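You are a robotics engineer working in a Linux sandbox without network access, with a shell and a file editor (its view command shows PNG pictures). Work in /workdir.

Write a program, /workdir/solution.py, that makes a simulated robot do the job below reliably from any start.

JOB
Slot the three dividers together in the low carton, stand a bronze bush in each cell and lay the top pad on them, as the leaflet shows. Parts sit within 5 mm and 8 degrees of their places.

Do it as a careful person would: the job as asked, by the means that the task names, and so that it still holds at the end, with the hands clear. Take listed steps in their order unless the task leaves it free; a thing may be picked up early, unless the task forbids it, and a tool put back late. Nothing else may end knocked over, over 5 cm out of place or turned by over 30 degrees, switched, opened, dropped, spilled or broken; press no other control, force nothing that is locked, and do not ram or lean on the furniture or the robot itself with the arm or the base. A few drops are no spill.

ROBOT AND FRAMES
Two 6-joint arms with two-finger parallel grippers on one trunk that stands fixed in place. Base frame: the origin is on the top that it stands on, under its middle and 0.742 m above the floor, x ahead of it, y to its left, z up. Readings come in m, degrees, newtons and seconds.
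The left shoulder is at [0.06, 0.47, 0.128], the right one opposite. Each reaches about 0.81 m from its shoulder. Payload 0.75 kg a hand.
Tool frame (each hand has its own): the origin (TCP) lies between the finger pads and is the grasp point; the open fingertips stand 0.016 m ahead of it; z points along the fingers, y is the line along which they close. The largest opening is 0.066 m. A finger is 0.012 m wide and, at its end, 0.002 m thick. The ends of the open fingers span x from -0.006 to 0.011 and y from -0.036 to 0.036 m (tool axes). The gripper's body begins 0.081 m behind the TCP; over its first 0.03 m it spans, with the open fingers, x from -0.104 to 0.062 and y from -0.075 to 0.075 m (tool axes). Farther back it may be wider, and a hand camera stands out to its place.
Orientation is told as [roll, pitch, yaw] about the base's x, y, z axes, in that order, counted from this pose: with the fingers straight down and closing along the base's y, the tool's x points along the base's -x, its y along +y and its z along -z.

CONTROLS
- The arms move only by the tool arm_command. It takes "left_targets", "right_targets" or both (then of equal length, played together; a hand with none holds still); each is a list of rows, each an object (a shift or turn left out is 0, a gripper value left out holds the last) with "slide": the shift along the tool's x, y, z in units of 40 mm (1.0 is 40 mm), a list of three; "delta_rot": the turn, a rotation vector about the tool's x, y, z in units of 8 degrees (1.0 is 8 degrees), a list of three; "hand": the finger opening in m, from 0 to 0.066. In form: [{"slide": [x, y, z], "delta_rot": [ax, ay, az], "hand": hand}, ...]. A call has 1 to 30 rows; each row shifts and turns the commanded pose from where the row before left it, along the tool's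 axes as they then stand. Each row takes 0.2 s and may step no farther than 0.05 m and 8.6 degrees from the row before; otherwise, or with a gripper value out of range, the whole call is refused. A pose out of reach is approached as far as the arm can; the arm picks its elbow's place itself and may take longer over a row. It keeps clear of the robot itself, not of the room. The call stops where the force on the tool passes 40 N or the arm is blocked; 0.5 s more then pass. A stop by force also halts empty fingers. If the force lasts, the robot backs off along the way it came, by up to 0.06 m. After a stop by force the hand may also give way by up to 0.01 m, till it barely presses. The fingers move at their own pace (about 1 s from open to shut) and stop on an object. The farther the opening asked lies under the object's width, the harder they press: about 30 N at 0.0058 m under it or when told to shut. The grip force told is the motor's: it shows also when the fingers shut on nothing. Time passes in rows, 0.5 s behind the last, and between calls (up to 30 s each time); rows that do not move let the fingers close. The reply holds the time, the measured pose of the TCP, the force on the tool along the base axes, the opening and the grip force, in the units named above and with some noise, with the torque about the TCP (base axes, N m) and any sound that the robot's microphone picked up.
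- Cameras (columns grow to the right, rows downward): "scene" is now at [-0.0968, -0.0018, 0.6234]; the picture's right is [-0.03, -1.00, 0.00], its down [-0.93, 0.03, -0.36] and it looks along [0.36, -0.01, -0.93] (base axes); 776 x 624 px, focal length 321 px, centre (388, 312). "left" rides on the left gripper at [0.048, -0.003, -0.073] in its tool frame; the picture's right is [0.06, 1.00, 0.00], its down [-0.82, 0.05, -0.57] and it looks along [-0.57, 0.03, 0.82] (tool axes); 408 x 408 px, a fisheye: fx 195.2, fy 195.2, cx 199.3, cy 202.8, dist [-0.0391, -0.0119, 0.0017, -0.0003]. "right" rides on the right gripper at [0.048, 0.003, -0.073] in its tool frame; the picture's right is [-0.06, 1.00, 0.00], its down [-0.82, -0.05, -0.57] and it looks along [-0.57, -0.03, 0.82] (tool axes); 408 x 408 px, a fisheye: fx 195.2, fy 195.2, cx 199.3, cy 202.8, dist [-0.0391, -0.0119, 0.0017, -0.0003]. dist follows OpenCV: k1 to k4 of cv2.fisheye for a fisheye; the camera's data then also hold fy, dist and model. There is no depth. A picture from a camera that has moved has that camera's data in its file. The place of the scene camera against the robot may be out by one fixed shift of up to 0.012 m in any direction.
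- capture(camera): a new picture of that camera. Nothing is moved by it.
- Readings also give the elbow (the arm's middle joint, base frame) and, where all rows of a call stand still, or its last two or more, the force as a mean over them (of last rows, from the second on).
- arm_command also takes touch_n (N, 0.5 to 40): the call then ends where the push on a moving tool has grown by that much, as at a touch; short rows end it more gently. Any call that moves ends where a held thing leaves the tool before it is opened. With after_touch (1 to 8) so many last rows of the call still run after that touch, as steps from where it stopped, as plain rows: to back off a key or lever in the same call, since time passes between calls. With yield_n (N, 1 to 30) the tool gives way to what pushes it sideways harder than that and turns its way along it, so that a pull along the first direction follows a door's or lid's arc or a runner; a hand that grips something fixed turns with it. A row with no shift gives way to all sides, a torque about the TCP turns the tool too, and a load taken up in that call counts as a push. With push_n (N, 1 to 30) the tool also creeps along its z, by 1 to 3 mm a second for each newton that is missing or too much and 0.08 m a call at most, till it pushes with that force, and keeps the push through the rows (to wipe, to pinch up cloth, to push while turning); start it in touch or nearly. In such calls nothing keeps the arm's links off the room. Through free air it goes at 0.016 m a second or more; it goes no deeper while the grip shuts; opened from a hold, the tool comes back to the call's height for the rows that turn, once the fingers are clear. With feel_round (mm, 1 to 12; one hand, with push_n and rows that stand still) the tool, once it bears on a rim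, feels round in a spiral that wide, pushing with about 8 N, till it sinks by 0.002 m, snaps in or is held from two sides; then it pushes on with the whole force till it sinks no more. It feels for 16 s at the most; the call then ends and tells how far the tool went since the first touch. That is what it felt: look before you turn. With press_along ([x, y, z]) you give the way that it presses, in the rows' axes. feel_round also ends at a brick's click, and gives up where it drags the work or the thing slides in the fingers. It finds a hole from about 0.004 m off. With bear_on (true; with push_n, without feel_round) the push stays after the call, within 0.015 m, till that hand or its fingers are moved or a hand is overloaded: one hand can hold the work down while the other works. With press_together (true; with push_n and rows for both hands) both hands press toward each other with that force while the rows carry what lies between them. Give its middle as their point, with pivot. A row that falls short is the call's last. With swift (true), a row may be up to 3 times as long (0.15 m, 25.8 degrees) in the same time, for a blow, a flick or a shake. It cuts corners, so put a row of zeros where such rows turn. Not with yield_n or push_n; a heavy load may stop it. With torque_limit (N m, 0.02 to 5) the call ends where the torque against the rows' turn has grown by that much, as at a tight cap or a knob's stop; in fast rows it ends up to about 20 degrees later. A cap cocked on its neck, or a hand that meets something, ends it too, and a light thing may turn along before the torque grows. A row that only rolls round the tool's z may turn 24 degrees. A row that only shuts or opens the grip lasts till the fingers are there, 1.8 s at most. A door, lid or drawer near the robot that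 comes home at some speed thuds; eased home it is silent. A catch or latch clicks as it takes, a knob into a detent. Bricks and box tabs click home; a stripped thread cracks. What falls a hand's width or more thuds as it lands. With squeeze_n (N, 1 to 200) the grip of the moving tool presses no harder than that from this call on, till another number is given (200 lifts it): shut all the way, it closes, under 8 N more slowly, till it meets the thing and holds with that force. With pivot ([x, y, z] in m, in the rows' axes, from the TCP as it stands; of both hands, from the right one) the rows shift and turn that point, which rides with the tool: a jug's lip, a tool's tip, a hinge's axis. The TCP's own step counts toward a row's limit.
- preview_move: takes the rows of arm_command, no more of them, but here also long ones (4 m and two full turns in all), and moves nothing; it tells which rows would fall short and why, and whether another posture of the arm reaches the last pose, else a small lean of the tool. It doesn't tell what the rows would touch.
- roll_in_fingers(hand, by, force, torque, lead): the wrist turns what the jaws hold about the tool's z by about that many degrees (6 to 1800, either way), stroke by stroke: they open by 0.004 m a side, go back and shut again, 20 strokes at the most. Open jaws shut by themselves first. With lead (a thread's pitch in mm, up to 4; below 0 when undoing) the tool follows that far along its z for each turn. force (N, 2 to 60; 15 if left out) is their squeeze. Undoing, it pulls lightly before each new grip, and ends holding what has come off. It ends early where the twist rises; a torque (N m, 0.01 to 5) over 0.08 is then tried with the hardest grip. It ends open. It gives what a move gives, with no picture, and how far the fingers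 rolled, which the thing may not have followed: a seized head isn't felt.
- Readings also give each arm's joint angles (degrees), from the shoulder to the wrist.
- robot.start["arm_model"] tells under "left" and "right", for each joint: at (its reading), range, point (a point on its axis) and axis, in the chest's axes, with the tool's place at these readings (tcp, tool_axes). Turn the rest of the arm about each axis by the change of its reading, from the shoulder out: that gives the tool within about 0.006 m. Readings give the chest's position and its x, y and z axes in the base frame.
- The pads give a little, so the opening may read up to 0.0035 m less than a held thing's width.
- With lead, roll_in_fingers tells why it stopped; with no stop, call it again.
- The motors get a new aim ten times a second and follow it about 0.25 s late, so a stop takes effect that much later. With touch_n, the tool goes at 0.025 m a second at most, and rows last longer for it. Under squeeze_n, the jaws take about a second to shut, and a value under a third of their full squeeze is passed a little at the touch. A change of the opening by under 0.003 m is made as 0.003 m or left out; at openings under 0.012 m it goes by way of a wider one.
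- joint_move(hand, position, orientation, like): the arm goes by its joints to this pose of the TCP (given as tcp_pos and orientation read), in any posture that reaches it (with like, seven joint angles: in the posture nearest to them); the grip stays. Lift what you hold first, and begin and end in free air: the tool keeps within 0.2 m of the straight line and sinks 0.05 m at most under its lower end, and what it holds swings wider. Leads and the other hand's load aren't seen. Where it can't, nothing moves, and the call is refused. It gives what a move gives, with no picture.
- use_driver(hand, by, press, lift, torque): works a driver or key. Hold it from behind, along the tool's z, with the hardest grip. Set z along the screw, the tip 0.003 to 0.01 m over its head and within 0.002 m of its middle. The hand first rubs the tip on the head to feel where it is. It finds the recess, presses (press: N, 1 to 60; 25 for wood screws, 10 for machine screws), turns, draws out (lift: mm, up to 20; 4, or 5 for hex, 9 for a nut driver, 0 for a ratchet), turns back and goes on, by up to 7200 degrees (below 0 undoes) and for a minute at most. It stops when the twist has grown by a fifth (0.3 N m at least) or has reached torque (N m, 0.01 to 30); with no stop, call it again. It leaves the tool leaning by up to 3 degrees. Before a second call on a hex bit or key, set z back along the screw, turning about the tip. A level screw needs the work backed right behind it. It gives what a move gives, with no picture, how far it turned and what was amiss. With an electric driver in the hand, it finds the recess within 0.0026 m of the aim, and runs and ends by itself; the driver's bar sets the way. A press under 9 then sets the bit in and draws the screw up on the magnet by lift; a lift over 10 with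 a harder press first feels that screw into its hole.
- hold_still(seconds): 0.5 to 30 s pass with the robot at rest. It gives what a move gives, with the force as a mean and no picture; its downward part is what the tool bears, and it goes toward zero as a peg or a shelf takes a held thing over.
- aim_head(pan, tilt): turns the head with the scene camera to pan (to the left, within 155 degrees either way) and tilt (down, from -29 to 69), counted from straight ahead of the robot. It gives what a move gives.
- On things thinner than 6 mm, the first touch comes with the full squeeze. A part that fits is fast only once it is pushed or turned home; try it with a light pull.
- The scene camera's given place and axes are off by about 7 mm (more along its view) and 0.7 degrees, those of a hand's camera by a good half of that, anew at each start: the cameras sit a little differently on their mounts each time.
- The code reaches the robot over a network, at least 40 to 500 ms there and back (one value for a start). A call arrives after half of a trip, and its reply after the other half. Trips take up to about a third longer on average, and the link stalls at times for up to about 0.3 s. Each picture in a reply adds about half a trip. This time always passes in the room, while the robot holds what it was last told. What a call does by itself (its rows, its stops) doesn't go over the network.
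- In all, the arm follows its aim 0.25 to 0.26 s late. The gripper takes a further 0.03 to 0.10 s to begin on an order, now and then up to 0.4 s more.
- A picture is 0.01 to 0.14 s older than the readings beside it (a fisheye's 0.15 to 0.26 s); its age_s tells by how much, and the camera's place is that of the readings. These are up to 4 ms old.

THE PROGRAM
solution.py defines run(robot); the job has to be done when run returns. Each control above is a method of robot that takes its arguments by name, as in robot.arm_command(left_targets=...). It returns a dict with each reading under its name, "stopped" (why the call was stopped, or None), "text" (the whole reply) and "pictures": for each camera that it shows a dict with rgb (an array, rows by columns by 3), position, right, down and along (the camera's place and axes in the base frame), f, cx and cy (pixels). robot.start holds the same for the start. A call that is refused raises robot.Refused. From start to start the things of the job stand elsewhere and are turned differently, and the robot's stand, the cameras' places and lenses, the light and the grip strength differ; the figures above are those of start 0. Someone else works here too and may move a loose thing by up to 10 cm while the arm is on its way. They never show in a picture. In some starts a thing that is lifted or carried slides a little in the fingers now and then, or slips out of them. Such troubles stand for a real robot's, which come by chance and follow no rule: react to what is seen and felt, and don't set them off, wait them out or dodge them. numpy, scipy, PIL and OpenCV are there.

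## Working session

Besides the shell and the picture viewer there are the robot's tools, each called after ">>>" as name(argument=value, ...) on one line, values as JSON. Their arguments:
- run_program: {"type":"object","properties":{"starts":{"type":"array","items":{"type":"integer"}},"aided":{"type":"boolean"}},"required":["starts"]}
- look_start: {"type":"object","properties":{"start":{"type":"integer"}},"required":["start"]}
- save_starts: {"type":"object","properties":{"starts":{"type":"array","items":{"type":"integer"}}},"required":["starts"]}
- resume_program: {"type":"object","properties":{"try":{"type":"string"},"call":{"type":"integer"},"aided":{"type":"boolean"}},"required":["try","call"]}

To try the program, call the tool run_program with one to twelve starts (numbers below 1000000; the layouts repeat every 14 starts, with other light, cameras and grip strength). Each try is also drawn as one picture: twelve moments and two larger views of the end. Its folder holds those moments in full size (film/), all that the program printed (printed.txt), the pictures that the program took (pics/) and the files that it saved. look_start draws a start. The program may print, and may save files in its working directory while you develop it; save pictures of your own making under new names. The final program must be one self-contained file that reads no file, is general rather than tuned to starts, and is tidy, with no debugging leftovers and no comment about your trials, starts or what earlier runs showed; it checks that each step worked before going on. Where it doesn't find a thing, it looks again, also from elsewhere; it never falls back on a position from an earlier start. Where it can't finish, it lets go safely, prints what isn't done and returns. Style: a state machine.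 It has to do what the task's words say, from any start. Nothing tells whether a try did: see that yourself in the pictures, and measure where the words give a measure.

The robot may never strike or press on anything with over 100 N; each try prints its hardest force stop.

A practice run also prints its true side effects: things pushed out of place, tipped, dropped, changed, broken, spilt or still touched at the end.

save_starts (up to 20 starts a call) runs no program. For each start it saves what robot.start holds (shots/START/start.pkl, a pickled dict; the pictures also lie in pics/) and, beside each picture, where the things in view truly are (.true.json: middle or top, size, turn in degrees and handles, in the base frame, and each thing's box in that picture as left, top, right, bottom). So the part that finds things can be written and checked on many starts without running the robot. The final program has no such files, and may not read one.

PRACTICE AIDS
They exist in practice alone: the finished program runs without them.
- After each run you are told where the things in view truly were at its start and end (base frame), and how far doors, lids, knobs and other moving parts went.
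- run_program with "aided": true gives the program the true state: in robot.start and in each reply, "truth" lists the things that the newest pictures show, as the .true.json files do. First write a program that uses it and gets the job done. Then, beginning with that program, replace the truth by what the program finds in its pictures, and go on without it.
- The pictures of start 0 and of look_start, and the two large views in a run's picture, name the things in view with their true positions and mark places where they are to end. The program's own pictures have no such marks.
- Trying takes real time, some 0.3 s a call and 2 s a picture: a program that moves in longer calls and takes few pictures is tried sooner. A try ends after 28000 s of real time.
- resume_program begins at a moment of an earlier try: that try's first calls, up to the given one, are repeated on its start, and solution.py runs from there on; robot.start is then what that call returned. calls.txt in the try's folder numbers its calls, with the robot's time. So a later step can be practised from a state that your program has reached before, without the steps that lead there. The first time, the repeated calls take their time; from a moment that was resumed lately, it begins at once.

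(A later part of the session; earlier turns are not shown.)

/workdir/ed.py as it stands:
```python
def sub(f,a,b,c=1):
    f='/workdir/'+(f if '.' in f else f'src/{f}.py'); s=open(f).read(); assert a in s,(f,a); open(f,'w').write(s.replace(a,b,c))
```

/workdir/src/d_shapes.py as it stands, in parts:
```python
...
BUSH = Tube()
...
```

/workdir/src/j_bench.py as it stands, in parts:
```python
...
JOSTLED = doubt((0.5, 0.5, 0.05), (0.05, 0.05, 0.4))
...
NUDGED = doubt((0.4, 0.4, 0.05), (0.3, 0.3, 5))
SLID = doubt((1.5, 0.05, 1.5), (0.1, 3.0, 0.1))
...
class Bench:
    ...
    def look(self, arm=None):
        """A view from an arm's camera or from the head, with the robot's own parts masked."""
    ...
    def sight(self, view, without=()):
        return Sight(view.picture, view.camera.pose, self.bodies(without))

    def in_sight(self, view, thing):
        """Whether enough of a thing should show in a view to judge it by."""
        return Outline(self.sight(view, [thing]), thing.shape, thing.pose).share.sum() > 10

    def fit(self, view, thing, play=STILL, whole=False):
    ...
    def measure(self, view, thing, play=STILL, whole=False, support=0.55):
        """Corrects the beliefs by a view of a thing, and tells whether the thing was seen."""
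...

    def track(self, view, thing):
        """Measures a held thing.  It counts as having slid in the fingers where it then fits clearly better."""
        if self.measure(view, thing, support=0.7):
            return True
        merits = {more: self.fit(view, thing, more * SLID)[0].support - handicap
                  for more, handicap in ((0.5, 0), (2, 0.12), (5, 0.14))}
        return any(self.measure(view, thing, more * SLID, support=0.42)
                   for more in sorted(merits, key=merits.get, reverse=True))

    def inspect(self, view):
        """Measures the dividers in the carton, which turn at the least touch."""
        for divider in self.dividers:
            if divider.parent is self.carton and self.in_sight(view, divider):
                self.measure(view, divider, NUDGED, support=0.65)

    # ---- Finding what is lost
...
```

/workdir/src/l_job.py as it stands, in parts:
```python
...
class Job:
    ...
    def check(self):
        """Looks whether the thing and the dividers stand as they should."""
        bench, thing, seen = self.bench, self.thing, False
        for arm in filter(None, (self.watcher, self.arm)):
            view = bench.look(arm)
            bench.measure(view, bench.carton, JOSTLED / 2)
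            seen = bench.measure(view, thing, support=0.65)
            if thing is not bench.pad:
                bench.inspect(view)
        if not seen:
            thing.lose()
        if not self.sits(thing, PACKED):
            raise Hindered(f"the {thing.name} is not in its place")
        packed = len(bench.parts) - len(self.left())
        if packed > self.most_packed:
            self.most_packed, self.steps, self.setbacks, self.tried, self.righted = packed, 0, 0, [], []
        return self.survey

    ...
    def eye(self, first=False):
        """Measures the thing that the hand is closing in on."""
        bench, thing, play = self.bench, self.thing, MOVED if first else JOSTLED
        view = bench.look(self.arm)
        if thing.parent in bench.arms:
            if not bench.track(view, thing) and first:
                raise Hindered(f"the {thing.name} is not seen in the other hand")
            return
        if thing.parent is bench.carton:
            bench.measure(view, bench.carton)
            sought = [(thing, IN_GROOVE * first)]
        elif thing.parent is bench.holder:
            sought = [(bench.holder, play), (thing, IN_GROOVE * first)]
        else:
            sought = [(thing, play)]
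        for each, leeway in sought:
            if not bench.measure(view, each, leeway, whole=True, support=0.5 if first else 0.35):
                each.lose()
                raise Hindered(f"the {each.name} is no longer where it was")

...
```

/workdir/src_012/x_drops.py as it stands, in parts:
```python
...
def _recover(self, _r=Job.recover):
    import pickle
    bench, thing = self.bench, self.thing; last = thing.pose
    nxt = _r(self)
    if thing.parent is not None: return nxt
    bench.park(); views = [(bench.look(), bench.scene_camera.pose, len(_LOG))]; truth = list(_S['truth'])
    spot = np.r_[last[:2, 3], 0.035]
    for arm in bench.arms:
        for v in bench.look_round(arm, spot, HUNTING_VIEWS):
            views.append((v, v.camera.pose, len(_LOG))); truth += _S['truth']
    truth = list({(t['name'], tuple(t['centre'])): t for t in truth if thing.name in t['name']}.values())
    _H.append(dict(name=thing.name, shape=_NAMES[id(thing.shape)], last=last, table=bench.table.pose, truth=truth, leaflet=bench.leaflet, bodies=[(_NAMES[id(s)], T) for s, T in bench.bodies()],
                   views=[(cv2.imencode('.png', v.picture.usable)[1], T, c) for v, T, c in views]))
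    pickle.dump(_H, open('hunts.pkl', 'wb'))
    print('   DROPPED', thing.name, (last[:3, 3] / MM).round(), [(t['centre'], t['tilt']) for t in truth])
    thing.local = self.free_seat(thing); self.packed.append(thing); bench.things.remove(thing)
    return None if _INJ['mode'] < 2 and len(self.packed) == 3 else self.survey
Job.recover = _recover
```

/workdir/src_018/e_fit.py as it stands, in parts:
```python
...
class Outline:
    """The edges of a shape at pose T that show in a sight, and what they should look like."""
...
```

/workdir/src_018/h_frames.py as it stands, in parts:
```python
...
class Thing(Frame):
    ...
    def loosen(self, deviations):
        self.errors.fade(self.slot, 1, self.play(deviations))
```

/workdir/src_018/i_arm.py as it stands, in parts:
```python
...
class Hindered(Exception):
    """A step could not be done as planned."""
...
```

View /workdir/v/m.png

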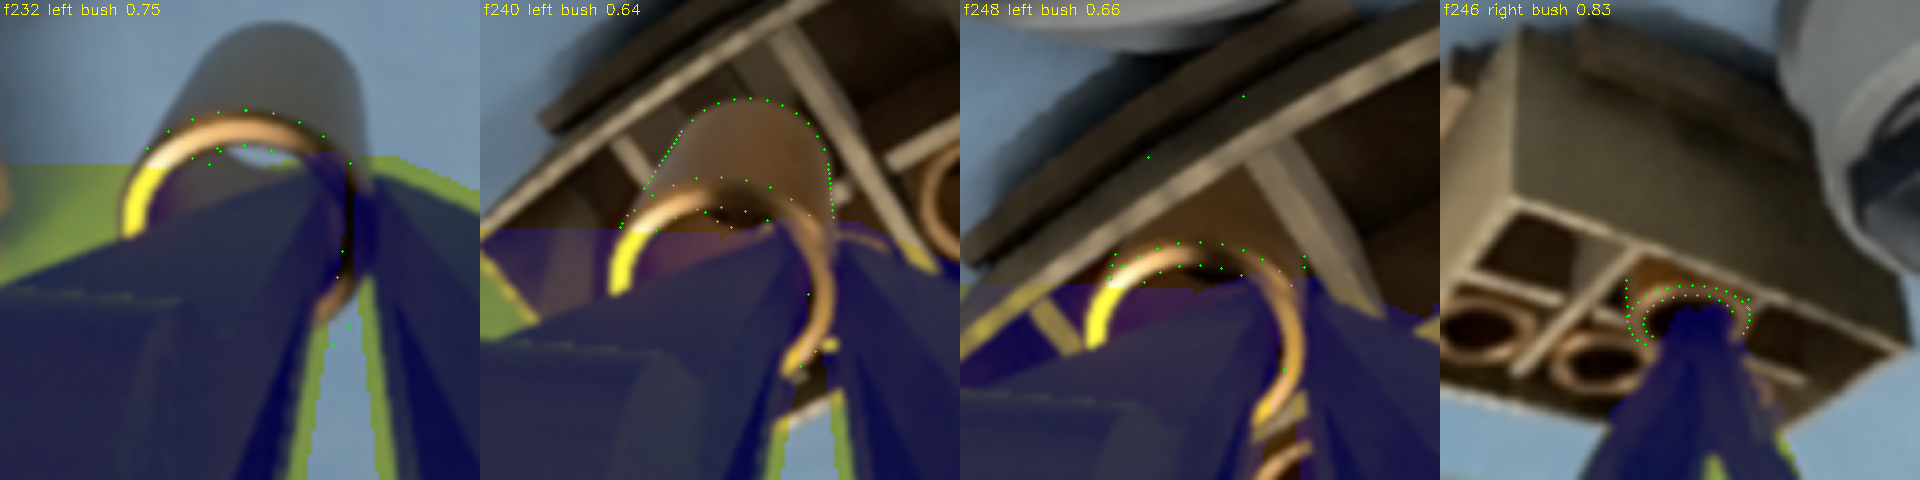

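```bash
cd /workdir && cat src/d_shapes.py src/e_fit.py; cat sf.py
```

```text
# --------------------------------------------------------------------------
# Shapes of the things.  Flat things: origin under the middle, x lengthwise.
# A bush: origin in the middle, z along its axis.
# --------------------------------------------------------------------------

CARD = 4 * MM
CARTON_FLOOR = 6 * MM
CARTON_HEIGHT = 64 * MM
DIVIDER_HEIGHT = 48 * MM
LONG_LENGTH = 109 * MM
SHORT_LENGTH = 71 * MM
SLOT_X = 19 * MM
CELLS = [np.array([x, y]) * MM for y in (-19.4, 19.4) for x in (0, -38.4, 38.4)]
BUSH_RADIUS = 15 * MM
BORE_RADIUS = 11.15 * MM
BUSH_LENGTH = 50 * MM
HOLDER_FLOOR = 12 * MM
HOLDER_PITCH = 40 * MM
TAB_TOP = 26 * MM
FAR = 9.0


def block(length, width, low, high, x=0.0, y=0.0):
    """The two extreme corners of a box that is given in millimetres."""
    return np.array([[x - length / 2, y - width / 2, low], [x + length / 2, y + width / 2, high]]) * MM


def block_corners(box):
    return np.array(list(itertools.product(*box.T)))


def block_edges(box):
    corners = block_corners(box)
    return [(corners[i], corners[i | bit]) for i in range(8) for bit in (1, 2, 4) if not i & bit]


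def block_core(box):
    """A grid of points that lie well under a box's surface."""
    reach = np.maximum((box[1] - box[0]) / 2 - 2 * MM, 0)
    return box.mean(0) + list(itertools.product(*(np.linspace(-r, r, math.ceil(r / MM - 0.01) + 1) for r in reach)))


class Blocks:
    """A thing made of boxes."""

    def __init__(self, boxes, edges=None):
        self.boxes = np.array(boxes)
        self.core = np.vstack([block_core(box) for box in boxes])
        self.hulls = [block_corners(box) for box in boxes]
        points, tangents = [], []
        for a, b in edges or [edge for box in boxes for edge in block_edges(box)]:
            count = max(1, round(norm(b - a) / (3.5 * MM)))
            points += [a + (b - a) * (k + 0.5) / count for k in range(count)]
            tangents += [unit(b - a)] * count
        self.points, self.tangents = np.array(points), np.array(tangents)

    def outline(self, eye):
        return self.points, self.tangents

    def hit(self, eye, directions):
        """Where rays from the eye meet the thing: their lengths and the surface's normals."""
        boxes = self.boxes + np.array([[0.02 * MM], [-0.02 * MM]])
        d = np.where(np.abs(directions) < 1e-9, 1e-9, directions)[:, None]
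        a, b = (boxes[:, 0] - eye) / d, (boxes[:, 1] - eye) / d
        enter, leave = np.minimum(a, b), np.maximum(a, b).min(-1)
        length = enter.max(-1)
        length[(length > leave) | (length < 0)] = FAR
        rays, first = np.arange(len(d)), length.argmin(1)
        return length[rays, first], -np.eye(3)[enter[rays, first].argmax(-1)] * np.sign(d[:, 0])


class Tube:
    """A bush."""

    boxes = np.array([block(length, width, -25, 25) for length, width in ((30, 12), (23, 23), (12, 30))])
    core = np.array([rot(Z * k * math.pi / 16) @ (12, 0, z) for k in range(32) for z in range(-23, 24, 2)]) * MM
    hulls = [np.array([rot(Z * k * math.pi / 8) @ (15, 0, z) for k in range(16) for z in (-25, 25)]) * MM]

    def outline(self, eye):
        points, tangents = [], []
        for radius, count in ((BUSH_RADIUS, 32), (BORE_RADIUS, 24)):
            a = np.arange(count) * 2 * math.pi / count
            for z in (-BUSH_LENGTH / 2, BUSH_LENGTH / 2):
                points.append(np.c_[radius * np.cos(a), radius * np.sin(a), np.full(count, z)])
                tangents.append(np.c_[-np.sin(a), np.cos(a), np.zeros(count)])
        spread = math.acos(min(1.0, BUSH_RADIUS / (norm(eye[:2]) + 1e-9)))
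        for a in (heading(eye) - spread, heading(eye) + spread):
            points.append(BUSH_RADIUS * rot(Z * a)[:, 0] + np.linspace(-23, 23, 17)[:, None] * MM * Z)
            tangents.append(np.tile(Z, (17, 1)))
        return np.vstack(points), np.vstack(tangents)

    def hit(self, eye, directions):
        half, outer, inner = BUSH_LENGTH / 2 - 0.02 * MM, BUSH_RADIUS - 0.05 * MM, BORE_RADIUS + 0.05 * MM
        d = np.where(np.abs(directions) < 1e-9, 1e-9, directions)
        length, normals = np.full(len(d), FAR), np.zeros_like(d)
        a, b = (d[:, :2] ** 2).sum(1), d[:, :2] @ eye[:2]
        for radius, sign in ((outer, -1), (inner, 1)):
            root = b * b - a * (eye[:2] @ eye[:2] - radius ** 2)
            t = (sign * np.sqrt(np.maximum(root, 0)) - b) / a
            at = eye + t[:, None] * d
            met = (root > 0) & (t > 0) & (t < length) & (np.abs(at[:, 2]) < half)
            length[met], normals[met] = t[met], -sign * unit(at[met] * (1, 1, 0))
        t = (math.copysign(half, eye[2]) - eye[2]) / d[:, 2]
        r = np.linalg.norm(eye[:2] + t[:, None] * d[:, :2], axis=1)
        met = (t > 0) & (t < length) & (r < outer) & (r > inner)
        length[met], normals[met] = t[met], Z * np.sign(eye[2])
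        return length, normals


class Group:
    """Several shapes at fixed poses to one another: [(shape, pose)]."""

    def __init__(self, parts):
        self.parts = parts
        self.hulls = [apply(T, hull) for shape, T in parts for hull in shape.hulls]

    def outline(self, eye):
        each = [(shape.outline(apply(inv(T), eye)), T) for shape, T in self.parts]
        return (np.vstack([apply(T, points) for (points, _), T in each]),
                np.vstack([tangents @ T[:3, :3].T for (_, tangents), T in each]))

    def hit(self, eye, directions):
        return cast([(shape, shifted(T, -eye)) for shape, T in self.parts], directions)[:2]


def cast(things, directions):
    """Ray lengths, surface normals and the index of the thing met, among [(shape, pose)]."""
    length, normals = np.full(len(directions), FAR), np.zeros_like(directions)
    which = np.full(len(directions), -1)
    for index, (shape, T) in enumerate(things):
        t, n = shape.hit(inv(T)[:3, 3], directions @ T[:3, :3])
        nearer = t < length
        length[nearer], normals[nearer], which[nearer] = t[nearer], n[nearer] @ T[:3, :3].T, index
    return length, normals, which


def middle(shape):
    corners = np.vstack(shape.hulls)
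    return (corners.min(0) + corners.max(0)) / 2


def alike(shape, T, U, shift, turn):
    """Whether two poses of a shape differ by less than a shift and a turn, its symmetry aside."""
    D = inv(T) @ U
    if shape is BUSH:
        angle = math.acos(min(1.0, abs(D[2, 2])))
    else:
        angle = min(norm(rotvec(D)), norm(rotvec(D @ HALF_TURN)))
    return angle < turn and norm(apply(D, middle(shape)) - middle(shape)) < shift


def upended(shape, T):
    return T @ pose(middle(shape), rot(X * math.pi)) @ pose(-middle(shape))


def laid_flat(shape, T):
    """The pose nearest to T in which a shape rests with one of its sides on the level zero."""
    up, centre = max(np.r_[T[:3, :3].T, -T[:3, :3].T], key=lambda axis: axis[2]), apply(T, middle(shape))
    T = pose(centre, swing(up, Z)) @ shifted(T, -centre)
    return shifted(T, -Z * apply(T, np.vstack(shape.hulls))[:, 2].min())


def slotted_divider(length, slots, up):
    """A divider with flared slots that open upward or downward."""
    rim, mouth = (48, 43) if up else (0, 5)
    profile = [(-length / 2, 48 - rim), (-length / 2, rim)]
    for x in slots:
        profile += [(x - 5, rim), (x - 2.5, mouth), (x - 2.5, 24), (x + 2.5, 24), (x + 2.5, mouth), (x + 5, rim)]
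    profile += [(length / 2, rim), (length / 2, 48 - rim)]
    faces = [np.array([(x, y, z) for x, z in profile]) * MM for y in (-2, 2)]
    edges = list(zip(*faces)) + [(face[k - 1], face[k]) for face in faces for k in range(len(face))]
    boxes = [block(length, 4, *sorted((48 - rim, 24)))]
    for gap, levels in ((2.5, (24, mouth)), (5, (mouth, rim))):
        cuts = [-length / 2] + [x + s * gap for x in slots for s in (-1, 1)] + [length / 2]
        boxes += [block(b - a, 4, *sorted(levels), x=(a + b) / 2) for a, b in zip(cuts[::2], cuts[1::2])]
    return Blocks(boxes, edges)


CARTON = Blocks([block(119, 81, 0, 6)]
                + [block(119, 3, 0, 64, y=y) for y in (-39, 39)]
                + [block(3, 81, 0, 64, x=x) for x in (-58, 58)],
                block_edges(block(119, 81, 0, 64)) + block_edges(block(112.7, 74.5, 6, 64)))
BATTENS = Blocks([block(90, 8, 0, 17, y=y) for y in (-46, 46)]
                 + [block(8, 51, 0, 17, x=x) for x in (-65.5, 65.5)])
HOLDER = Blocks([block(120, 120, 0, 12)]
                + [block(111, 5.2, 12, 24, y=y + s * 5.3) for y in (-40, 0, 40) for s in (-1, 1)])
LONG_DIVIDER = slotted_divider(109, (-19, 19), up=True)
SHORT_DIVIDER = slotted_divider(71, (0,), up=False)
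PAD = Blocks([block(107, 69, 0, 4), block(30, 4, 4, 26)])
BUSH = Tube()
PACKING_ORDER = (LONG_DIVIDER, SHORT_DIVIDER, BUSH, PAD)
LEAFLET = Blocks([block(8, 424, -2, 282, x=-3)])
LEAFLET_AND_STAND = block(130, 430, -40, 290, x=-62)

# Where the dividers stand in their holder, and where the parts belong in the carton.
GROOVES = [pose((0, k * HOLDER_PITCH, HOLDER_FLOOR)) for k in (-1, 0, 1)]
SEATS = {LONG_DIVIDER: [pose(CARTON_FLOOR * Z)],
         SHORT_DIVIDER: [flat_pose(x, 0, CARTON_FLOOR, math.pi / 2) for x in (-SLOT_X, SLOT_X)],
         BUSH: [flat_pose(*cell, CARTON_FLOOR + BUSH_LENGTH / 2, 0) for cell in CELLS],
         PAD: [pose((CARTON_FLOOR + BUSH_LENGTH) * Z)]}

# --------------------------------------------------------------------------
# Fitting shapes to pictures
# --------------------------------------------------------------------------

# One finger in the tool's frame, its y counted from its pad.
FINGER_OUTLINE = np.array([[18.0, 22.5, -30], [9.2, 0.72, 16.55], [9.2, 0, 16.55],
                           [-0.8, -0.05, 16.55], [-25.0, 6.63, -50]]) * MM
FINGER_HULLS = [np.r_[FINGER_OUTLINE, np.array([[18, 4, -30], [-30, 8, -64]]) * MM],
                block_corners(np.array([[-28, 6, -72], [27, 29, -33]]) * MM)]


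def finger(points, width, sign):
    return (points + Y * width / 2) * (1, sign, 1)


def hide_fingers(picture, mount, width):
    hidden = np.zeros_like(picture.usable)
    for sign in (-1, 1):
        for hull in FINGER_HULLS:
            points = np.r_[hull, [(a + b) / 2 for a, b in itertools.combinations(hull, 2)]]
            uv = picture.project(apply(inv(mount), finger(points, width, sign)))
            cv2.fillConvexPoly(hidden, cv2.convexHull(np.rint(uv).astype(np.int32)), 1)
    picture.usable[cv2.dilate(hidden, np.ones((7, 7), np.uint8)) > 0] = 0


def hide_balls(picture, spheres):
    for sphere in spheres[unit(spheres[:, :3])[:, 2] > 0.3]:
        radius = picture.focal[0] * sphere[3] / (sphere[2] if picture.dist is None else norm(sphere[:3]))
        cv2.circle(picture.usable, np.rint(picture.project(sphere[:3])).astype(int).tolist(), int(radius) + 2, 0, -1)


def in_line(a, b):
    """Whether things at these two places in a camera's frame may overlap in its picture."""
    return norm(unit(a) - unit(b)) < 0.09 / norm(a) + 0.09 / norm(b)


def locate_camera_on_hand(mount, shots):
    """The camera's true pose on the tool, from pictures of the fingers: [(picture, opening)]."""
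    def outline(width):
        points, tangents = [], []
        for sign in (1, -1):
            corners = finger(FINGER_OUTLINE, width, sign)
            for k, spots in ((0, np.linspace(0.2, 0.93, 14)), (2, np.linspace(0.25, 0.75, 5)),
                             (3, np.linspace(0.04, 0.95, 22))):
                edge = corners[k + 1] - corners[k]
                points.append(corners[k] + spots[:, None] * edge)
                tangents.append(np.tile(unit(edge) * sign, (len(spots), 1)))
        return apply(inv(mount), np.vstack(points)), np.vstack(tangents) @ mount[:3, :3]

    shifts = np.array(list(itertools.product(np.arange(-12, 12.1, 1.2), repeat=3))) * MM
    score = 0
    for picture, width in shots:
        points, tangents = outline(width)
        normals = picture.across(points, tangents)[1]
        uv = picture.project(points[None] - shifts[:, None])
        grey = np.log(picture.rgb.mean(-1) + 5)
        for k in (1.5, 3):
            step = picture.sample(uv + k * normals, grey) - picture.sample(uv - k * normals, grey)
            score = score + np.clip(step, -0.6, 0.6).sum(1)
    first = mount = mount @ pose(shifts[np.argmax(score)])
    prior = weights_for(4 * MM, 0.2 * DEG)
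    for reach, blur in ((6, 2.5), (4, 1.5), (3, 0.8), (3, 0.6)):
        H, g, trusts = prior.copy(), prior @ offset(mount, first), []
        for picture, width in shots:
            points, tangents = outline(width)
            uv, normals = picture.across(points, tangents)
            seen = picture.profiles(uv, normals, reach)
            dark, light = seen.behind.mean(-1), seen.ahead.mean(-1)
            steps = seen.steps(seen.change.sum(-1), np.clip(5 * (light - dark) / (light + dark + 10), 0, 1) ** 2)
            miss, trust = assign(*steps, np.zeros(len(uv)), blur)
            slope = picture.slope(points, normals)
            J = -np.c_[slope, np.cross(points, slope)] / EDGE_NOISE
            H, g = H + (J.T * trust) @ J, g + (J.T * trust) @ miss / EDGE_NOISE
            trusts.append(trust.mean())
        mount = nudge(mount, np.linalg.solve(H, g))
    return mount, min(trusts)


EDGE_NOISE = 0.9
FULL_TRUST = 0.8


def weights_for(shift, turn):
    """The information matrix of a pose whose shifts and turns are uncertain by so much."""
    return np.diag(1 / np.r_[np.ones(3) * shift, np.ones(3) * turn] ** 2)


def carried_over(T):
    """The matrix that turns a nudge of a frame into the nudge of a body at pose T in it."""
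    R = T[:3, :3].T
    return np.block([[R, R @ np.cross(np.eye(3), T[:3, 3]).T], [np.zeros((3, 3)), R]])


class Sight:
    """A picture, the pose of its camera, and the bodies [(shape, pose)] that are known to be there."""

    def __init__(self, picture, camera, bodies):
        self.picture, self.eye, self.to_camera = picture, camera[:3, 3], inv(camera)
        self.bodies = [(shape, self.to_camera @ T) for shape, T in bodies]


class Outline:
    """The edges of a shape at pose T that show in a sight, and what they should look like."""

    def __init__(self, sight, shape, T):
        self.sight, picture, up, T = sight, sight.picture, sight.to_camera[:3, 2], sight.to_camera @ T
        things = [(shape, T)] + [(body, U) for body, U in sight.bodies if in_line(T[:3, 3], U[:3, 3])]
        points, tangents = shape.outline(inv(T)[:3, 3])
        P, tangents = apply(T, points), tangents @ T[:3, :3].T
        uv, normals = picture.across(P, tangents)
        distance = np.linalg.norm(P, axis=1)
        spacing = np.linalg.norm(picture.project(P + 3.5 * MM * tangents) - uv, axis=1)
        keep = picture.shows(uv) & (cast(things, unit(P))[0] > distance - 0.7 * MM) & (spacing > 0.6)
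        r0, r1 = picture.rays(uv - 1.2 * normals), picture.rays(uv + 1.2 * normals)
        (d0, n0, w0), (d1, n1, w1) = cast(things, r0), cast(things, r1)
        keep &= ~(((w0 > 0) & (d0 < distance - 8 * MM)) | ((w1 > 0) & (d1 < distance - 8 * MM)))
        keep &= (np.abs(d0 - d1) > 3 * MM) | ((n0 * n1).sum(1) < 0.9)
        crease = np.maximum(d0, d1) < distance + 2 * MM
        crease &= ((n1 - n0) * (r1 * d1[:, None] - r0 * d0[:, None])).sum(1) < 0
        # Of two edges that fall together in the picture, only the nearer one counts.
        kept = np.flatnonzero(keep)
        apart, n = uv[kept, None] - uv[None, kept], normals[kept]
        beside = (np.abs(n @ n.T) > 0.95) & (np.abs((apart * n[None]).sum(-1)) < 2.2)
        beside &= np.abs(apart[..., 0] * n[:, 1] - apart[..., 1] * n[:, 0]) < 0.6 * spacing[kept]
        keep[kept[(beside & (distance[kept, None] > distance[kept] + 8 * MM)).any(1)]] = False
        self.points, self.uv, self.normals = points[keep], uv[keep], normals[keep]
        self.crease = crease[keep]
        self.share = np.minimum(1.5, spacing[keep] / 5) * np.where(self.crease, 0.3, 1)
        self.warmer = ((w1 >= 0).astype(float) - (w0 >= 0))[keep]
        self.brighter = ((n1 @ up > 0.7).astype(float) - (n0 @ up > 0.7))[keep] * (self.warmer == 0)

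    def steps(self, reach, creases):
        """The steps in the picture that each point may belong to: offsets and weights."""
        seen = self.sight.picture.profiles(self.uv, self.normals, reach)
        warmer, brighter = self.warmer[:, None], self.brighter[:, None]
        behind, ahead = is_warm(seen.behind), is_warm(seen.ahead)
        rim = np.clip((warmth(seen.ahead) - warmth(seen.behind)) * warmer / 0.15, 0, 1)
        rim *= np.maximum(np.where(warmer > 0, ahead, behind), 0.3)
        light = np.sign(seen.change[:, 1:-1].sum(-1)) * brighter
        inner = np.where(warmer != 0, 0.15, 0.6 + 0.35 * light) * np.minimum(behind, ahead)
        inner += 0.1 * (warmer == 0) * np.maximum(behind, ahead)
        offsets, weights = map(np.hstack, zip(seen.steps(-1.6 * warmer * blueness(seen.change), rim),
                                              seen.steps(np.linalg.norm(seen.change, axis=-1), inner)))
        return offsets, weights * (creases | ~self.crease[:, None])

    def pull(self, T, steps, blur):
        """For the shape at pose T: the information in the steps, their pull on it, and each point's trust."""
        picture, T = self.sight.picture, self.sight.to_camera @ T
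        P = apply(T, self.points)
        miss, trust = assign(*steps, ((picture.project(P) - self.uv) * self.normals).sum(1), blur)
        slope = picture.slope(P, self.normals) @ T[:3, :3]
        J = np.c_[slope, np.cross(self.points, slope)]
        weighted = J.T * trust * self.share / max(EDGE_NOISE, blur) ** 2
        return weighted @ J, weighted @ miss, trust


class Fit:
    """A shape's pose and what the pictures tell of it.  support is the part of its count edge points that show."""

    def __init__(self, T, information, outlines, trusts):
        self.pose, self.information = T, information
        self.edges = [(outline, trust / FULL_TRUST) for outline, trust in zip(outlines, trusts)]
        self.count = sum(outline.share.sum() for outline in outlines)
        self.support = sum(outline.share @ shown for outline, shown in self.edges) / (self.count + 1e-9)


ROUGH_ROUNDS, FINE_ROUNDS = ((7, 2.5), (4, 1.4), (3, 0.8)), ((3, 0.7), (3, 0.6))


def refine(sights, shape, T, guess, prior, rounds):
    """Draws the shape's edges on to those in the pictures, held toward the guess by the prior."""
    for reach, blur in rounds:
        outlines = [outline for outline in (Outline(sight, shape, T) for sight in sights) if len(outline.uv) > 4]
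        if not outlines:
            return Fit(T, np.zeros((6, 6)), [], [])
        steps = [outline.steps(reach, creases=blur <= 1) for outline in outlines]
        for _ in range(4):
            H, g, trusts = zip(*(outline.pull(T, found, blur) for outline, found in zip(outlines, steps)))
            T = nudge(T, np.linalg.solve(sum(H) + prior, sum(g) + prior @ offset(T, guess)))
    return Fit(T, sum(H), outlines, trusts)


def likely_poses(sight, shape, guess, spread, count):
    """A few distinct poses about the guess whose outlines lie well on the picture."""
    picture, outline = sight.picture, Outline(sight, shape, guess)
    if len(outline.uv) < 5:
        return []
    pick = slice(None, None, max(1, len(outline.uv) // 110))
    points, normals, share = outline.points[pick], outline.normals[pick], outline.share[pick]
    warmer, brighter = outline.warmer[pick], outline.brighter[pick]
    draws = np.random.default_rng(0).normal(size=(3000, 6))
    nudges = 1.2 * draws @ np.linalg.cholesky(spread).T
    moved = nudges[:, None, :3] + points @ Rotation.from_rotvec(-nudges[:, 3:]).as_matrix()
    uv = picture.project(apply(sight.to_camera @ guess, moved))
    if np.std(uv, axis=0).mean() < 1.2:
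        return []
    maps = cv2.GaussianBlur(np.dstack([is_warm(picture.rgb), np.log(picture.rgb.mean(-1) + 30)]), (0, 0), 1.2)
    behind, ahead = picture.sample(uv - 2.5 * normals, maps), picture.sample(uv + 2.5 * normals, maps)
    light = np.clip((ahead[..., 1] - behind[..., 1]) / 0.25, -1, 1)
    inner = (0.3 * np.abs(light) + 0.25 * light * brighter + 0.2) * np.minimum(behind[..., 0], ahead[..., 0])
    merit = np.where(warmer != 0, (ahead[..., 0] - behind[..., 0]) * warmer, inner)
    score = np.where(picture.shows(uv), merit, 0.15) @ share / share.sum() - 0.003 * (draws ** 2).sum(1)
    chosen = []
    for k in np.argsort(-score)[:80]:
        if len(chosen) < count and all(np.abs(uv[k] - uv[j]).mean() > 1.5 for j in chosen):
            chosen.append(k)
    return [nudge(guess, nudges[k]) for k in chosen]


def fit_shape(sight, shape, guess, spread):
    """The best fit of a shape about a guess with the covariance spread."""
    prior = np.linalg.inv(spread)

    def merit(fit):
        d = offset(guess, fit.pose)
        return (fit.support - 0.3) * fit.count / (usual + 1) - 0.003 * d @ prior @ d

    fits = [refine([sight], shape, T, guess, prior, ROUGH_ROUNDS)
            for T in [guess] + likely_poses(sight, shape, guess, spread, 5)]
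    usual = np.median([fit.count for fit in fits])
    return refine([sight], shape, max(fits, key=merit).pose, guess, prior, FINE_ROUNDS)
from dev import *
import sys
exec(src('abcdefg'))
a=sys.argv[1:]; full='full' in a; g='g' in a; ims=[]
for x in a:
    if '_' in x: R=Run(x,globals())
    elif x.isdigit(): ims.append(R.show(int(x),zoom=204 if full else None,guess=g))
    elif x[0]=='c': ims.append(draw(R.picture(int(x[1:])),[],1.17))
mont(ims,min(4,len(ims)) if len(ims) not in(5,6,9) else 3,'v/m.png')
```

```bash
cd /workdir && sed -n '596,645p' runs/020_start147/dev.txt | cut -c1-200
```

```text
   f340 right bush@table ok s0.69 n82 chi3 -0.5 0.9 0.1 -0.0 -0.0 -0.2
   settle 1 True [ 0.6  1.6 -1.1] 0.2
   f341 right bush@table ok s0.54 n84 chi8 0.4 -1.6 0.1 0.2 0.2 0.4
   settle 1 True [ 0.2 -0.2  0.2] 0.3
   grip 0.005 25.4
[1456s c789] carry right bush [ 109. -169.   91.] [ 82.  -5. 117.  -4.  72. -29.] 0.005
   f342 right bush@right ok s0.62 n54 chi1 -0.1 0.1 -0.5 0.3 -1.5 -0.0
   inhand top [  3.6 -12.    9.9] axis [-1.5 -1. ] w 0.005
[1472s c795] enter right bush [88.  2. 99.] [  87.   23.   77.   -6.   82. -140.] 0.005
   f343 left carton@table ok s0.73 n94 chi2 -0.5 -0.7 -0.2 0.1 0.0 0.1
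   f344 left bush@right ok s0.68 n41 chi1 -1.7 0.1 0.3 -0.1 0.5 0.0
   f345 right carton@table ok s0.81 n110 chi2 -0.4 1.2 -0.2 0.1 0.0 -0.1
   f346 right bush@right ok s0.74 n52 chi2 0.6 0.1 -0.0 0.1 0.4 -0.0
   inhand top [  3.5 -12.    9.9] axis [-0.9 -0.9] w 0.005
   lower 76..65 0.3 -0.3 -2.4 | -0.1 0.9 -0.9 | -0.1 -0.4 -1.1
   f347 left carton@table ok s0.74 n94 chi1 -0.4 0.2 -0.2 0.1 -0.0 0.0
   f348 left bush@right ok s0.70 n41 chi1 0.4 0.2 0.5 -0.0 -0.6 -0.0
   f349 right carton@table ok s0.83 n115 chi1 -0.0 -0.1 -0.1 0.0 -0.0 -0.1
   f350 right bush@right ok s0.75 n53 chi1 -0.3 0.1 -0.1 0.1 0.4 0.0
   inhand top [  3.5 -11.9   9.5] axis [-1.1 -0.8] w 0.005
   settle 2 True [ 1.3 -0.2  0.8] 0.2
   lower 62..53 -0.6 -0.6 -0.4 | 1.0 0.8 1.2
[1485s c806] insert
   f351 left carton@table ok s0.74 n95 chi1 -0.2 0.1 -0.2 0.0 -0.0 0.0
   f352 left bush@right ok s0.75 n35 chi1 -0.5 0.1 -0.2 0.0 -0.1 -0.0
   f353 right carton@table ok s0.75 n119 chi0 -0.1 0.1 0.1 -0.0 -0.0 -0.0
   f354 right bush@right ok s0.79 n53 chi1 0.3 0.1 0.1 0.1 0.2 0.0
   inhand top [  3.7 -11.9   9.5] axis [-1.  -0.8] w 0.005
   settle 1 True [-0.4 -0.1 -0.3] 0.2
   lower 51..8 0.1 0.8 0.8 | -0.1 -0.2 -0.1 | 1.5 -0.2 -0.9 | -0.6 -0.3 -0.9 | 0.5 -0.2 -1.2 | 0.8 0.8 1.2 | 0.5 0.0 -0.9 | 0.7 1.7 0.9 | 0.7 0.8 0.2 | 0.6 -0.8 -1.4
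   f355 left carton@table ok s0.73 n85 chi0 -0.1 0.0 -0.2 0.0 -0.0 0.1
   f356 left bush@right ok s0.86 n17 chi0 0.2 0.0 -0.1 -0.0 -0.3 -0.0
   f357 right carton@table ok s0.84 n152 chi4 -0.3 0.1 0.6 0.1 -0.0 -0.0
   f358 right bush@right ok s0.87 n41 chi1 -0.2 -0.1 -0.1 0.1 -0.3 0.0
   inhand top [  3.9 -11.9   9.2] axis [-1.5 -0.8] w 0.005
[1502s c822] release
[1512s c826] check
   f359 left carton@table ok s0.75 n98 chi0 -0.2 0.0 -0.1 0.0 -0.0 0.1
   f360 left bush@carton ok s0.93 n16 chi0 0.3 0.2 -0.0 -0.2 0.1 0.0
   f361 left long divider@carton ok s0.90 n15 chi0 0.1 -0.2 -0.0 0.1 0.1 -0.0
   f362 left short divider@carton ok s0.86 n17 chi3 -0.2 -0.4 0.2 0.1 0.4 5.9
   f363 left short divider@carton ok s0.69 n17 chi1 -0.0 -0.4 0.2 0.1 -0.0 -0.1
   f364 right carton@table ok s0.83 n162 chi1 0.6 -0.1 -0.0 -0.0 -0.2 -0.0
   f365 right bush@carton ok s0.85 n53 chi1 -0.6 -0.1 -0.2 0.1 -0.1 -0.0
   f366 right long divider@carton ok s0.93 n39 chi1 -0.4 -0.1 0.0 0.1 -0.2 0.3
   f367 right short divider@carton ok s0.92 n35 chi0 0.2 -0.2 -0.0 -0.1 -0.1 1.8
   f368 right short divider@carton ok s0.93 n36 chi1 0.2 -0.6 0.1 0.2 0.0 -0.0
   BELIEF long (-0.7 -0.3 7.0 y0 t1) short(18.6 0.2 7.0 y8 t1) short(-19.8 -0.0 6.8 y0 t0) bush(-39.2 19.3 30.8 y-0 t0) bush(38.6 19.3 30.9 y0 t0) bush(-1.4 19.1 30.8 y0 t0) bush(-38.9 -20.4 30.9 y0 t
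   TRUE long (-1 0 30 y1 t0) short(18 0 30 y8 t0) short(-20 -0 30 y1 t2) bronz(38 -16 31 y-0 t180) bronz(-39 -20 31 y-0 t0) bronz(-2 -19 31 y0 t0) bronz(-2 19 31 y-0 t180) bronz(38 20 31 y-0 t180) bro
[1512s c828] survey
```

```bash
cd /workdir && cat > /tmp/e.py <<'EOF'
from ed import sub
sub('j_bench','''    def track(self, view, thing):
        """Measures a held thing.  It counts as having slid in the fingers where it then fits clearly better."""
        if self.measure(view, thing, support=0.7):
            return True
        merits = {more: self.fit(view, thing, more * SLID)[0].support - handicap
                  for more, handicap in ((0.5, 0), (2, 0.12), (5, 0.14))}
        return any(self.measure(view, thing, more * SLID, support=0.42)
                   for more in sorted(merits, key=merits.get, reverse=True))
''','''    def track(self, views, thing):
        """Measures a held thing, and tells whether the views agree with its being held.

        Until a view bears out its pose, it counts as having slid in the fingers where it then fits clearly better."""
        views, handicaps, seen = self.showing(views, thing), {0.5: 0, 2: 0.12, 5: 0.14}, False
        for view in views:
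            if self.measure(view, thing, support=0.7):
                handicaps, seen = {0.2: 0}, True
                continue
            fits = {more: self.fit(view, thing, more * SLID)[0] for more in handicaps}
            usual = fits[min(fits)].count + 1
            merits = {more: (fit.support - 0.3) * min(1, fit.count / usual) - handicaps[more]
                      for more, fit in fits.items()}
            seen |= any(self.measure(view, thing, more * SLID, support=0.42)
                        for more in sorted(merits, key=merits.get, reverse=True))
        return seen or not views
''')
sub('j_bench','''    def in_sight(self, view, thing):
        """Whether enough of a thing should show in a view to judge it by."""
        return Outline(self.sight(view, [thing]), thing.shape, thing.pose).share.sum() > 10
''','''    def showing(self, views, thing):
        """Those of the views in which enough of a thing should show to judge it by."""
        return [view for view in views if Outline(self.sight(view, [thing]), thing.shape, thing.pose).share.sum() > 10]
''')
sub('j_bench','''    def inspect(self, view):
        """Measures the dividers in the carton, which turn at the least touch."""
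        for divider in self.dividers:
            if divider.parent is self.carton and self.in_sight(view, divider):
                self.measure(view, divider, NUDGED, support=0.65)
''','''    def inspect(self, views):
        """Measures the dividers in the carton, which turn at the least touch."""
        for divider in self.dividers:
            if divider.parent is self.carton:
                for view in self.showing(views, divider):
                    self.measure(view, divider, NUDGED, support=0.65)
''')
sub('l_job','''            if not bench.track(view, thing) and first:''','''            if not bench.track([view], thing) and first:''')
sub('l_job','''        bench, thing = self.bench, self.thing
        thing.loosen(play)
        seen = {thing: [], bench.carton: []}
        for arm in filter(None, (self.watcher, self.arm)):
            view = bench.look(arm)
            if carton and bench.in_sight(view, bench.carton):
                seen[bench.carton].append(any(bench.measure(view, bench.carton, more * JOSTLED) for more in (0, 4)))
                if self.attempts > 1 and thing.shape is BUSH:
                    bench.inspect(view)
            if bench.in_sight(view, thing):
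                seen[thing].append(bench.track(view, thing))
        for each, verdicts in seen.items():
            if verdicts and not any(verdicts):
                raise Hindered(f"the {each.name} is not seen where it should be")
''','''        bench, thing, views = self.bench, self.thing, self.views()
        if carton:
            seen = [any(bench.measure(view, bench.carton, more * JOSTLED) for more in (0, 4))
                    for view in bench.showing(views, bench.carton)]
            if seen and not any(seen):
                raise Hindered("the carton is not seen where it should be")
            if self.attempts > 1 and thing.shape is BUSH:
                bench.inspect(views)
        thing.loosen(play)
        if not bench.track(views, thing):
            raise Hindered(f"the {thing.name} is not seen in the fingers")

    def views(self):
        return [self.bench.look(arm) for arm in (self.watcher, self.arm) if arm]
''')
sub('l_job','''        bench, thing, seen = self.bench, self.thing, False
        for arm in filter(None, (self.watcher, self.arm)):
            view = bench.look(arm)
            bench.measure(view, bench.carton, JOSTLED / 2)
            seen = bench.measure(view, thing, support=0.65)
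            if thing is not bench.pad:
                bench.inspect(view)
        if not seen:
''','''        bench, thing, views, seen = self.bench, self.thing, self.views(), False
        for view in views:
            bench.measure(view, bench.carton, JOSTLED / 2)
            seen = bench.measure(view, thing, support=0.65)
        if thing is not bench.pad:
            bench.inspect(views)
        if not seen:
''')
EOF
python3 /tmp/e.py 2>&1 || (cp /tmp/e.py ./e_.py && python3 e_.py; rm e_.py); grep -n in_sight src/*.py; cat src/x_inject.py src/x_drops.py; cat src/h_frames.py
```

```text
# dev only: opens the fingers at a random time of a carry, to exercise the recovery
_INJ = {'at': None, 'plan': lambda job: None, 'rng': None}
_send0 = Arm._send
def _send(self, rows, **k_):
    job = _INJ.get('job')
    if _INJ['at'] is not None and job.thing.parent in job.bench.arms and 'hand' not in rows[0]:
        _INJ.setdefault('t0', _S['t']); holder = job.thing.parent
        k = max(0, int((_INJ['t0'] + _INJ['at'] - _S['t']) / 0.2))
        if k < len(rows):
            _INJ['at'] = None
            print('   INJECT drop of', job.thing.name, 'in', _S['state'], (job.thing.pose[:3, 3] / MM).round())
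            w = float(min(0.066, holder.width + 0.012))
            if holder is self:
                rows = [dict(r) for r in rows[:k + 3]]; rows[k]['hand'] = w
                _send0(self, rows + [row(np.zeros(6))] * 3)
            else:
                _send0(self, rows); _send0(holder, [{'hand': w}] + [row(np.zeros(6))] * 3)
            holder.shut(200)
            try: holder._lose_aim('')
            except Hindered: raise Hindered('injected slip')
    _send0(self, rows, **k_)
Arm._send = _send
_pick0 = Job.pick
def _pick(self):
    if _INJ['rng'] is None:
        _INJ['rng'] = np.random.default_rng(int(np.asarray(self.bench.robot.start['pictures']['scene']['f']) * 1000))
    _INJ['job'] = self; _INJ.pop('t0', None); _INJ['at'] = _INJ['plan'](self)
    return _pick0(self)
Job.pick = _pick
def _when():
    return _INJ['rng'].uniform(3, 30)


def _plan(job):
    n = _INJ.setdefault('n', {})
    if job.thing.shape in _SHAPES and not n.get(job.thing) and _INJ['rng'].random() < _P:
        n[job.thing] = 1
        return _when()
_INJ['plan'] = _plan
_SHAPES, _P, _STOP = (LONG_DIVIDER, SHORT_DIVIDER), 0.8, 7
def _choose(self, _c=Job.choose):
    return self.finish if len(self.left()) <= _STOP else _c(self)
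Job.choose = _choose


# --------------------------------------------------------------------------
# What is believed: frames whose errors share one Kalman filter
# --------------------------------------------------------------------------


def doubt(shift, turn):
    """Six standard deviations from shifts in millimetres and turns in degrees (one or three each)."""
    return np.r_[np.ones(3) * shift * MM, np.ones(3) * turn * DEG]


class Filter:
    def __init__(self):
        self.frames, self.P = [], np.zeros((0, 0))

    def enrol(self, frame, deviations):
        slot = slice(len(self.P), len(self.P) + len(deviations))
        self.frames.append(frame)
        self.P = np.pad(self.P, (0, len(deviations)))
        self.P[slot, slot] = np.diag(np.square(deviations))
        return slot

    def fade(self, slot, keep, covariance):
        self.P[slot] *= keep
        self.P[:, slot] *= keep
        self.P[slot, slot] += covariance

    def correct(self, H, spread, shift, information):
        """Takes in that a pose with the slope H and the covariance spread was found shifted."""
        prior = np.linalg.inv(spread)
        gain = self.P @ H.T @ prior
        self.P -= gain @ (spread - np.linalg.inv(prior + information)) @ gain.T
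        self.P = (self.P + self.P.T) / 2
        for frame in self.frames:
            frame.absorb(gain[frame.slot] @ shift)


class Frame:
    """A roughly known pose in a parent frame, or in the base frame."""

    def __init__(self, errors, deviations, parent=None, local=None):
        self.errors, self.slot = errors, errors.enrol(self, deviations)
        self.parent, self.local = parent, np.eye(4) if local is None else local

    @property
    def pose(self):
        return self.parent.pose @ self.local if self.parent else self.local

    def slope(self):
        """How the pose is nudged by each of the filter's errors."""
        J = carried_over(self.local) @ self.parent.slope() if self.parent else np.zeros((6, len(self.errors.P)))
        J[:, self.slot] = np.eye(6)
        return J

    def absorb(self, change):
        self.local = nudge(self.local, change)


class Thing(Frame):
    """A thing of the job.  Its parent is what bears it, and None while it is lost."""

    def __init__(self, errors, name, shape):
        super().__init__(errors, np.zeros(6))
        self.name, self.shape = name, shape

    def play(self, deviations):
        """The covariance of such shifts and turns in the parent's axes; a held thing turns about the grip."""
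        A = carried_over(self.local if isinstance(self.parent, Arm) else pose(rotation=self.local[:3, :3]))
        return A * np.square(deviations) @ A.T

    def put(self, parent, local, deviations):
        self.parent, self.local = parent, local
        self.errors.fade(self.slot, 0, self.play(deviations))

    def lose(self):
        """Keeps only where it was last."""
        self.parent, self.local = None, self.pose

    def loosen(self, deviations):
        self.errors.fade(self.slot, 1, self.play(deviations))
```

```bash
cd /workdir && sed -i 's/^_SHAPES, _P, _STOP = .*/_SHAPES, _P, _STOP = (BUSH, PAD), 0.3, 0/' src/x_drops.py && ./mk.sh dev "src/x_inject.py src/x_drops.py"
```

```text
2540 solution.py
```

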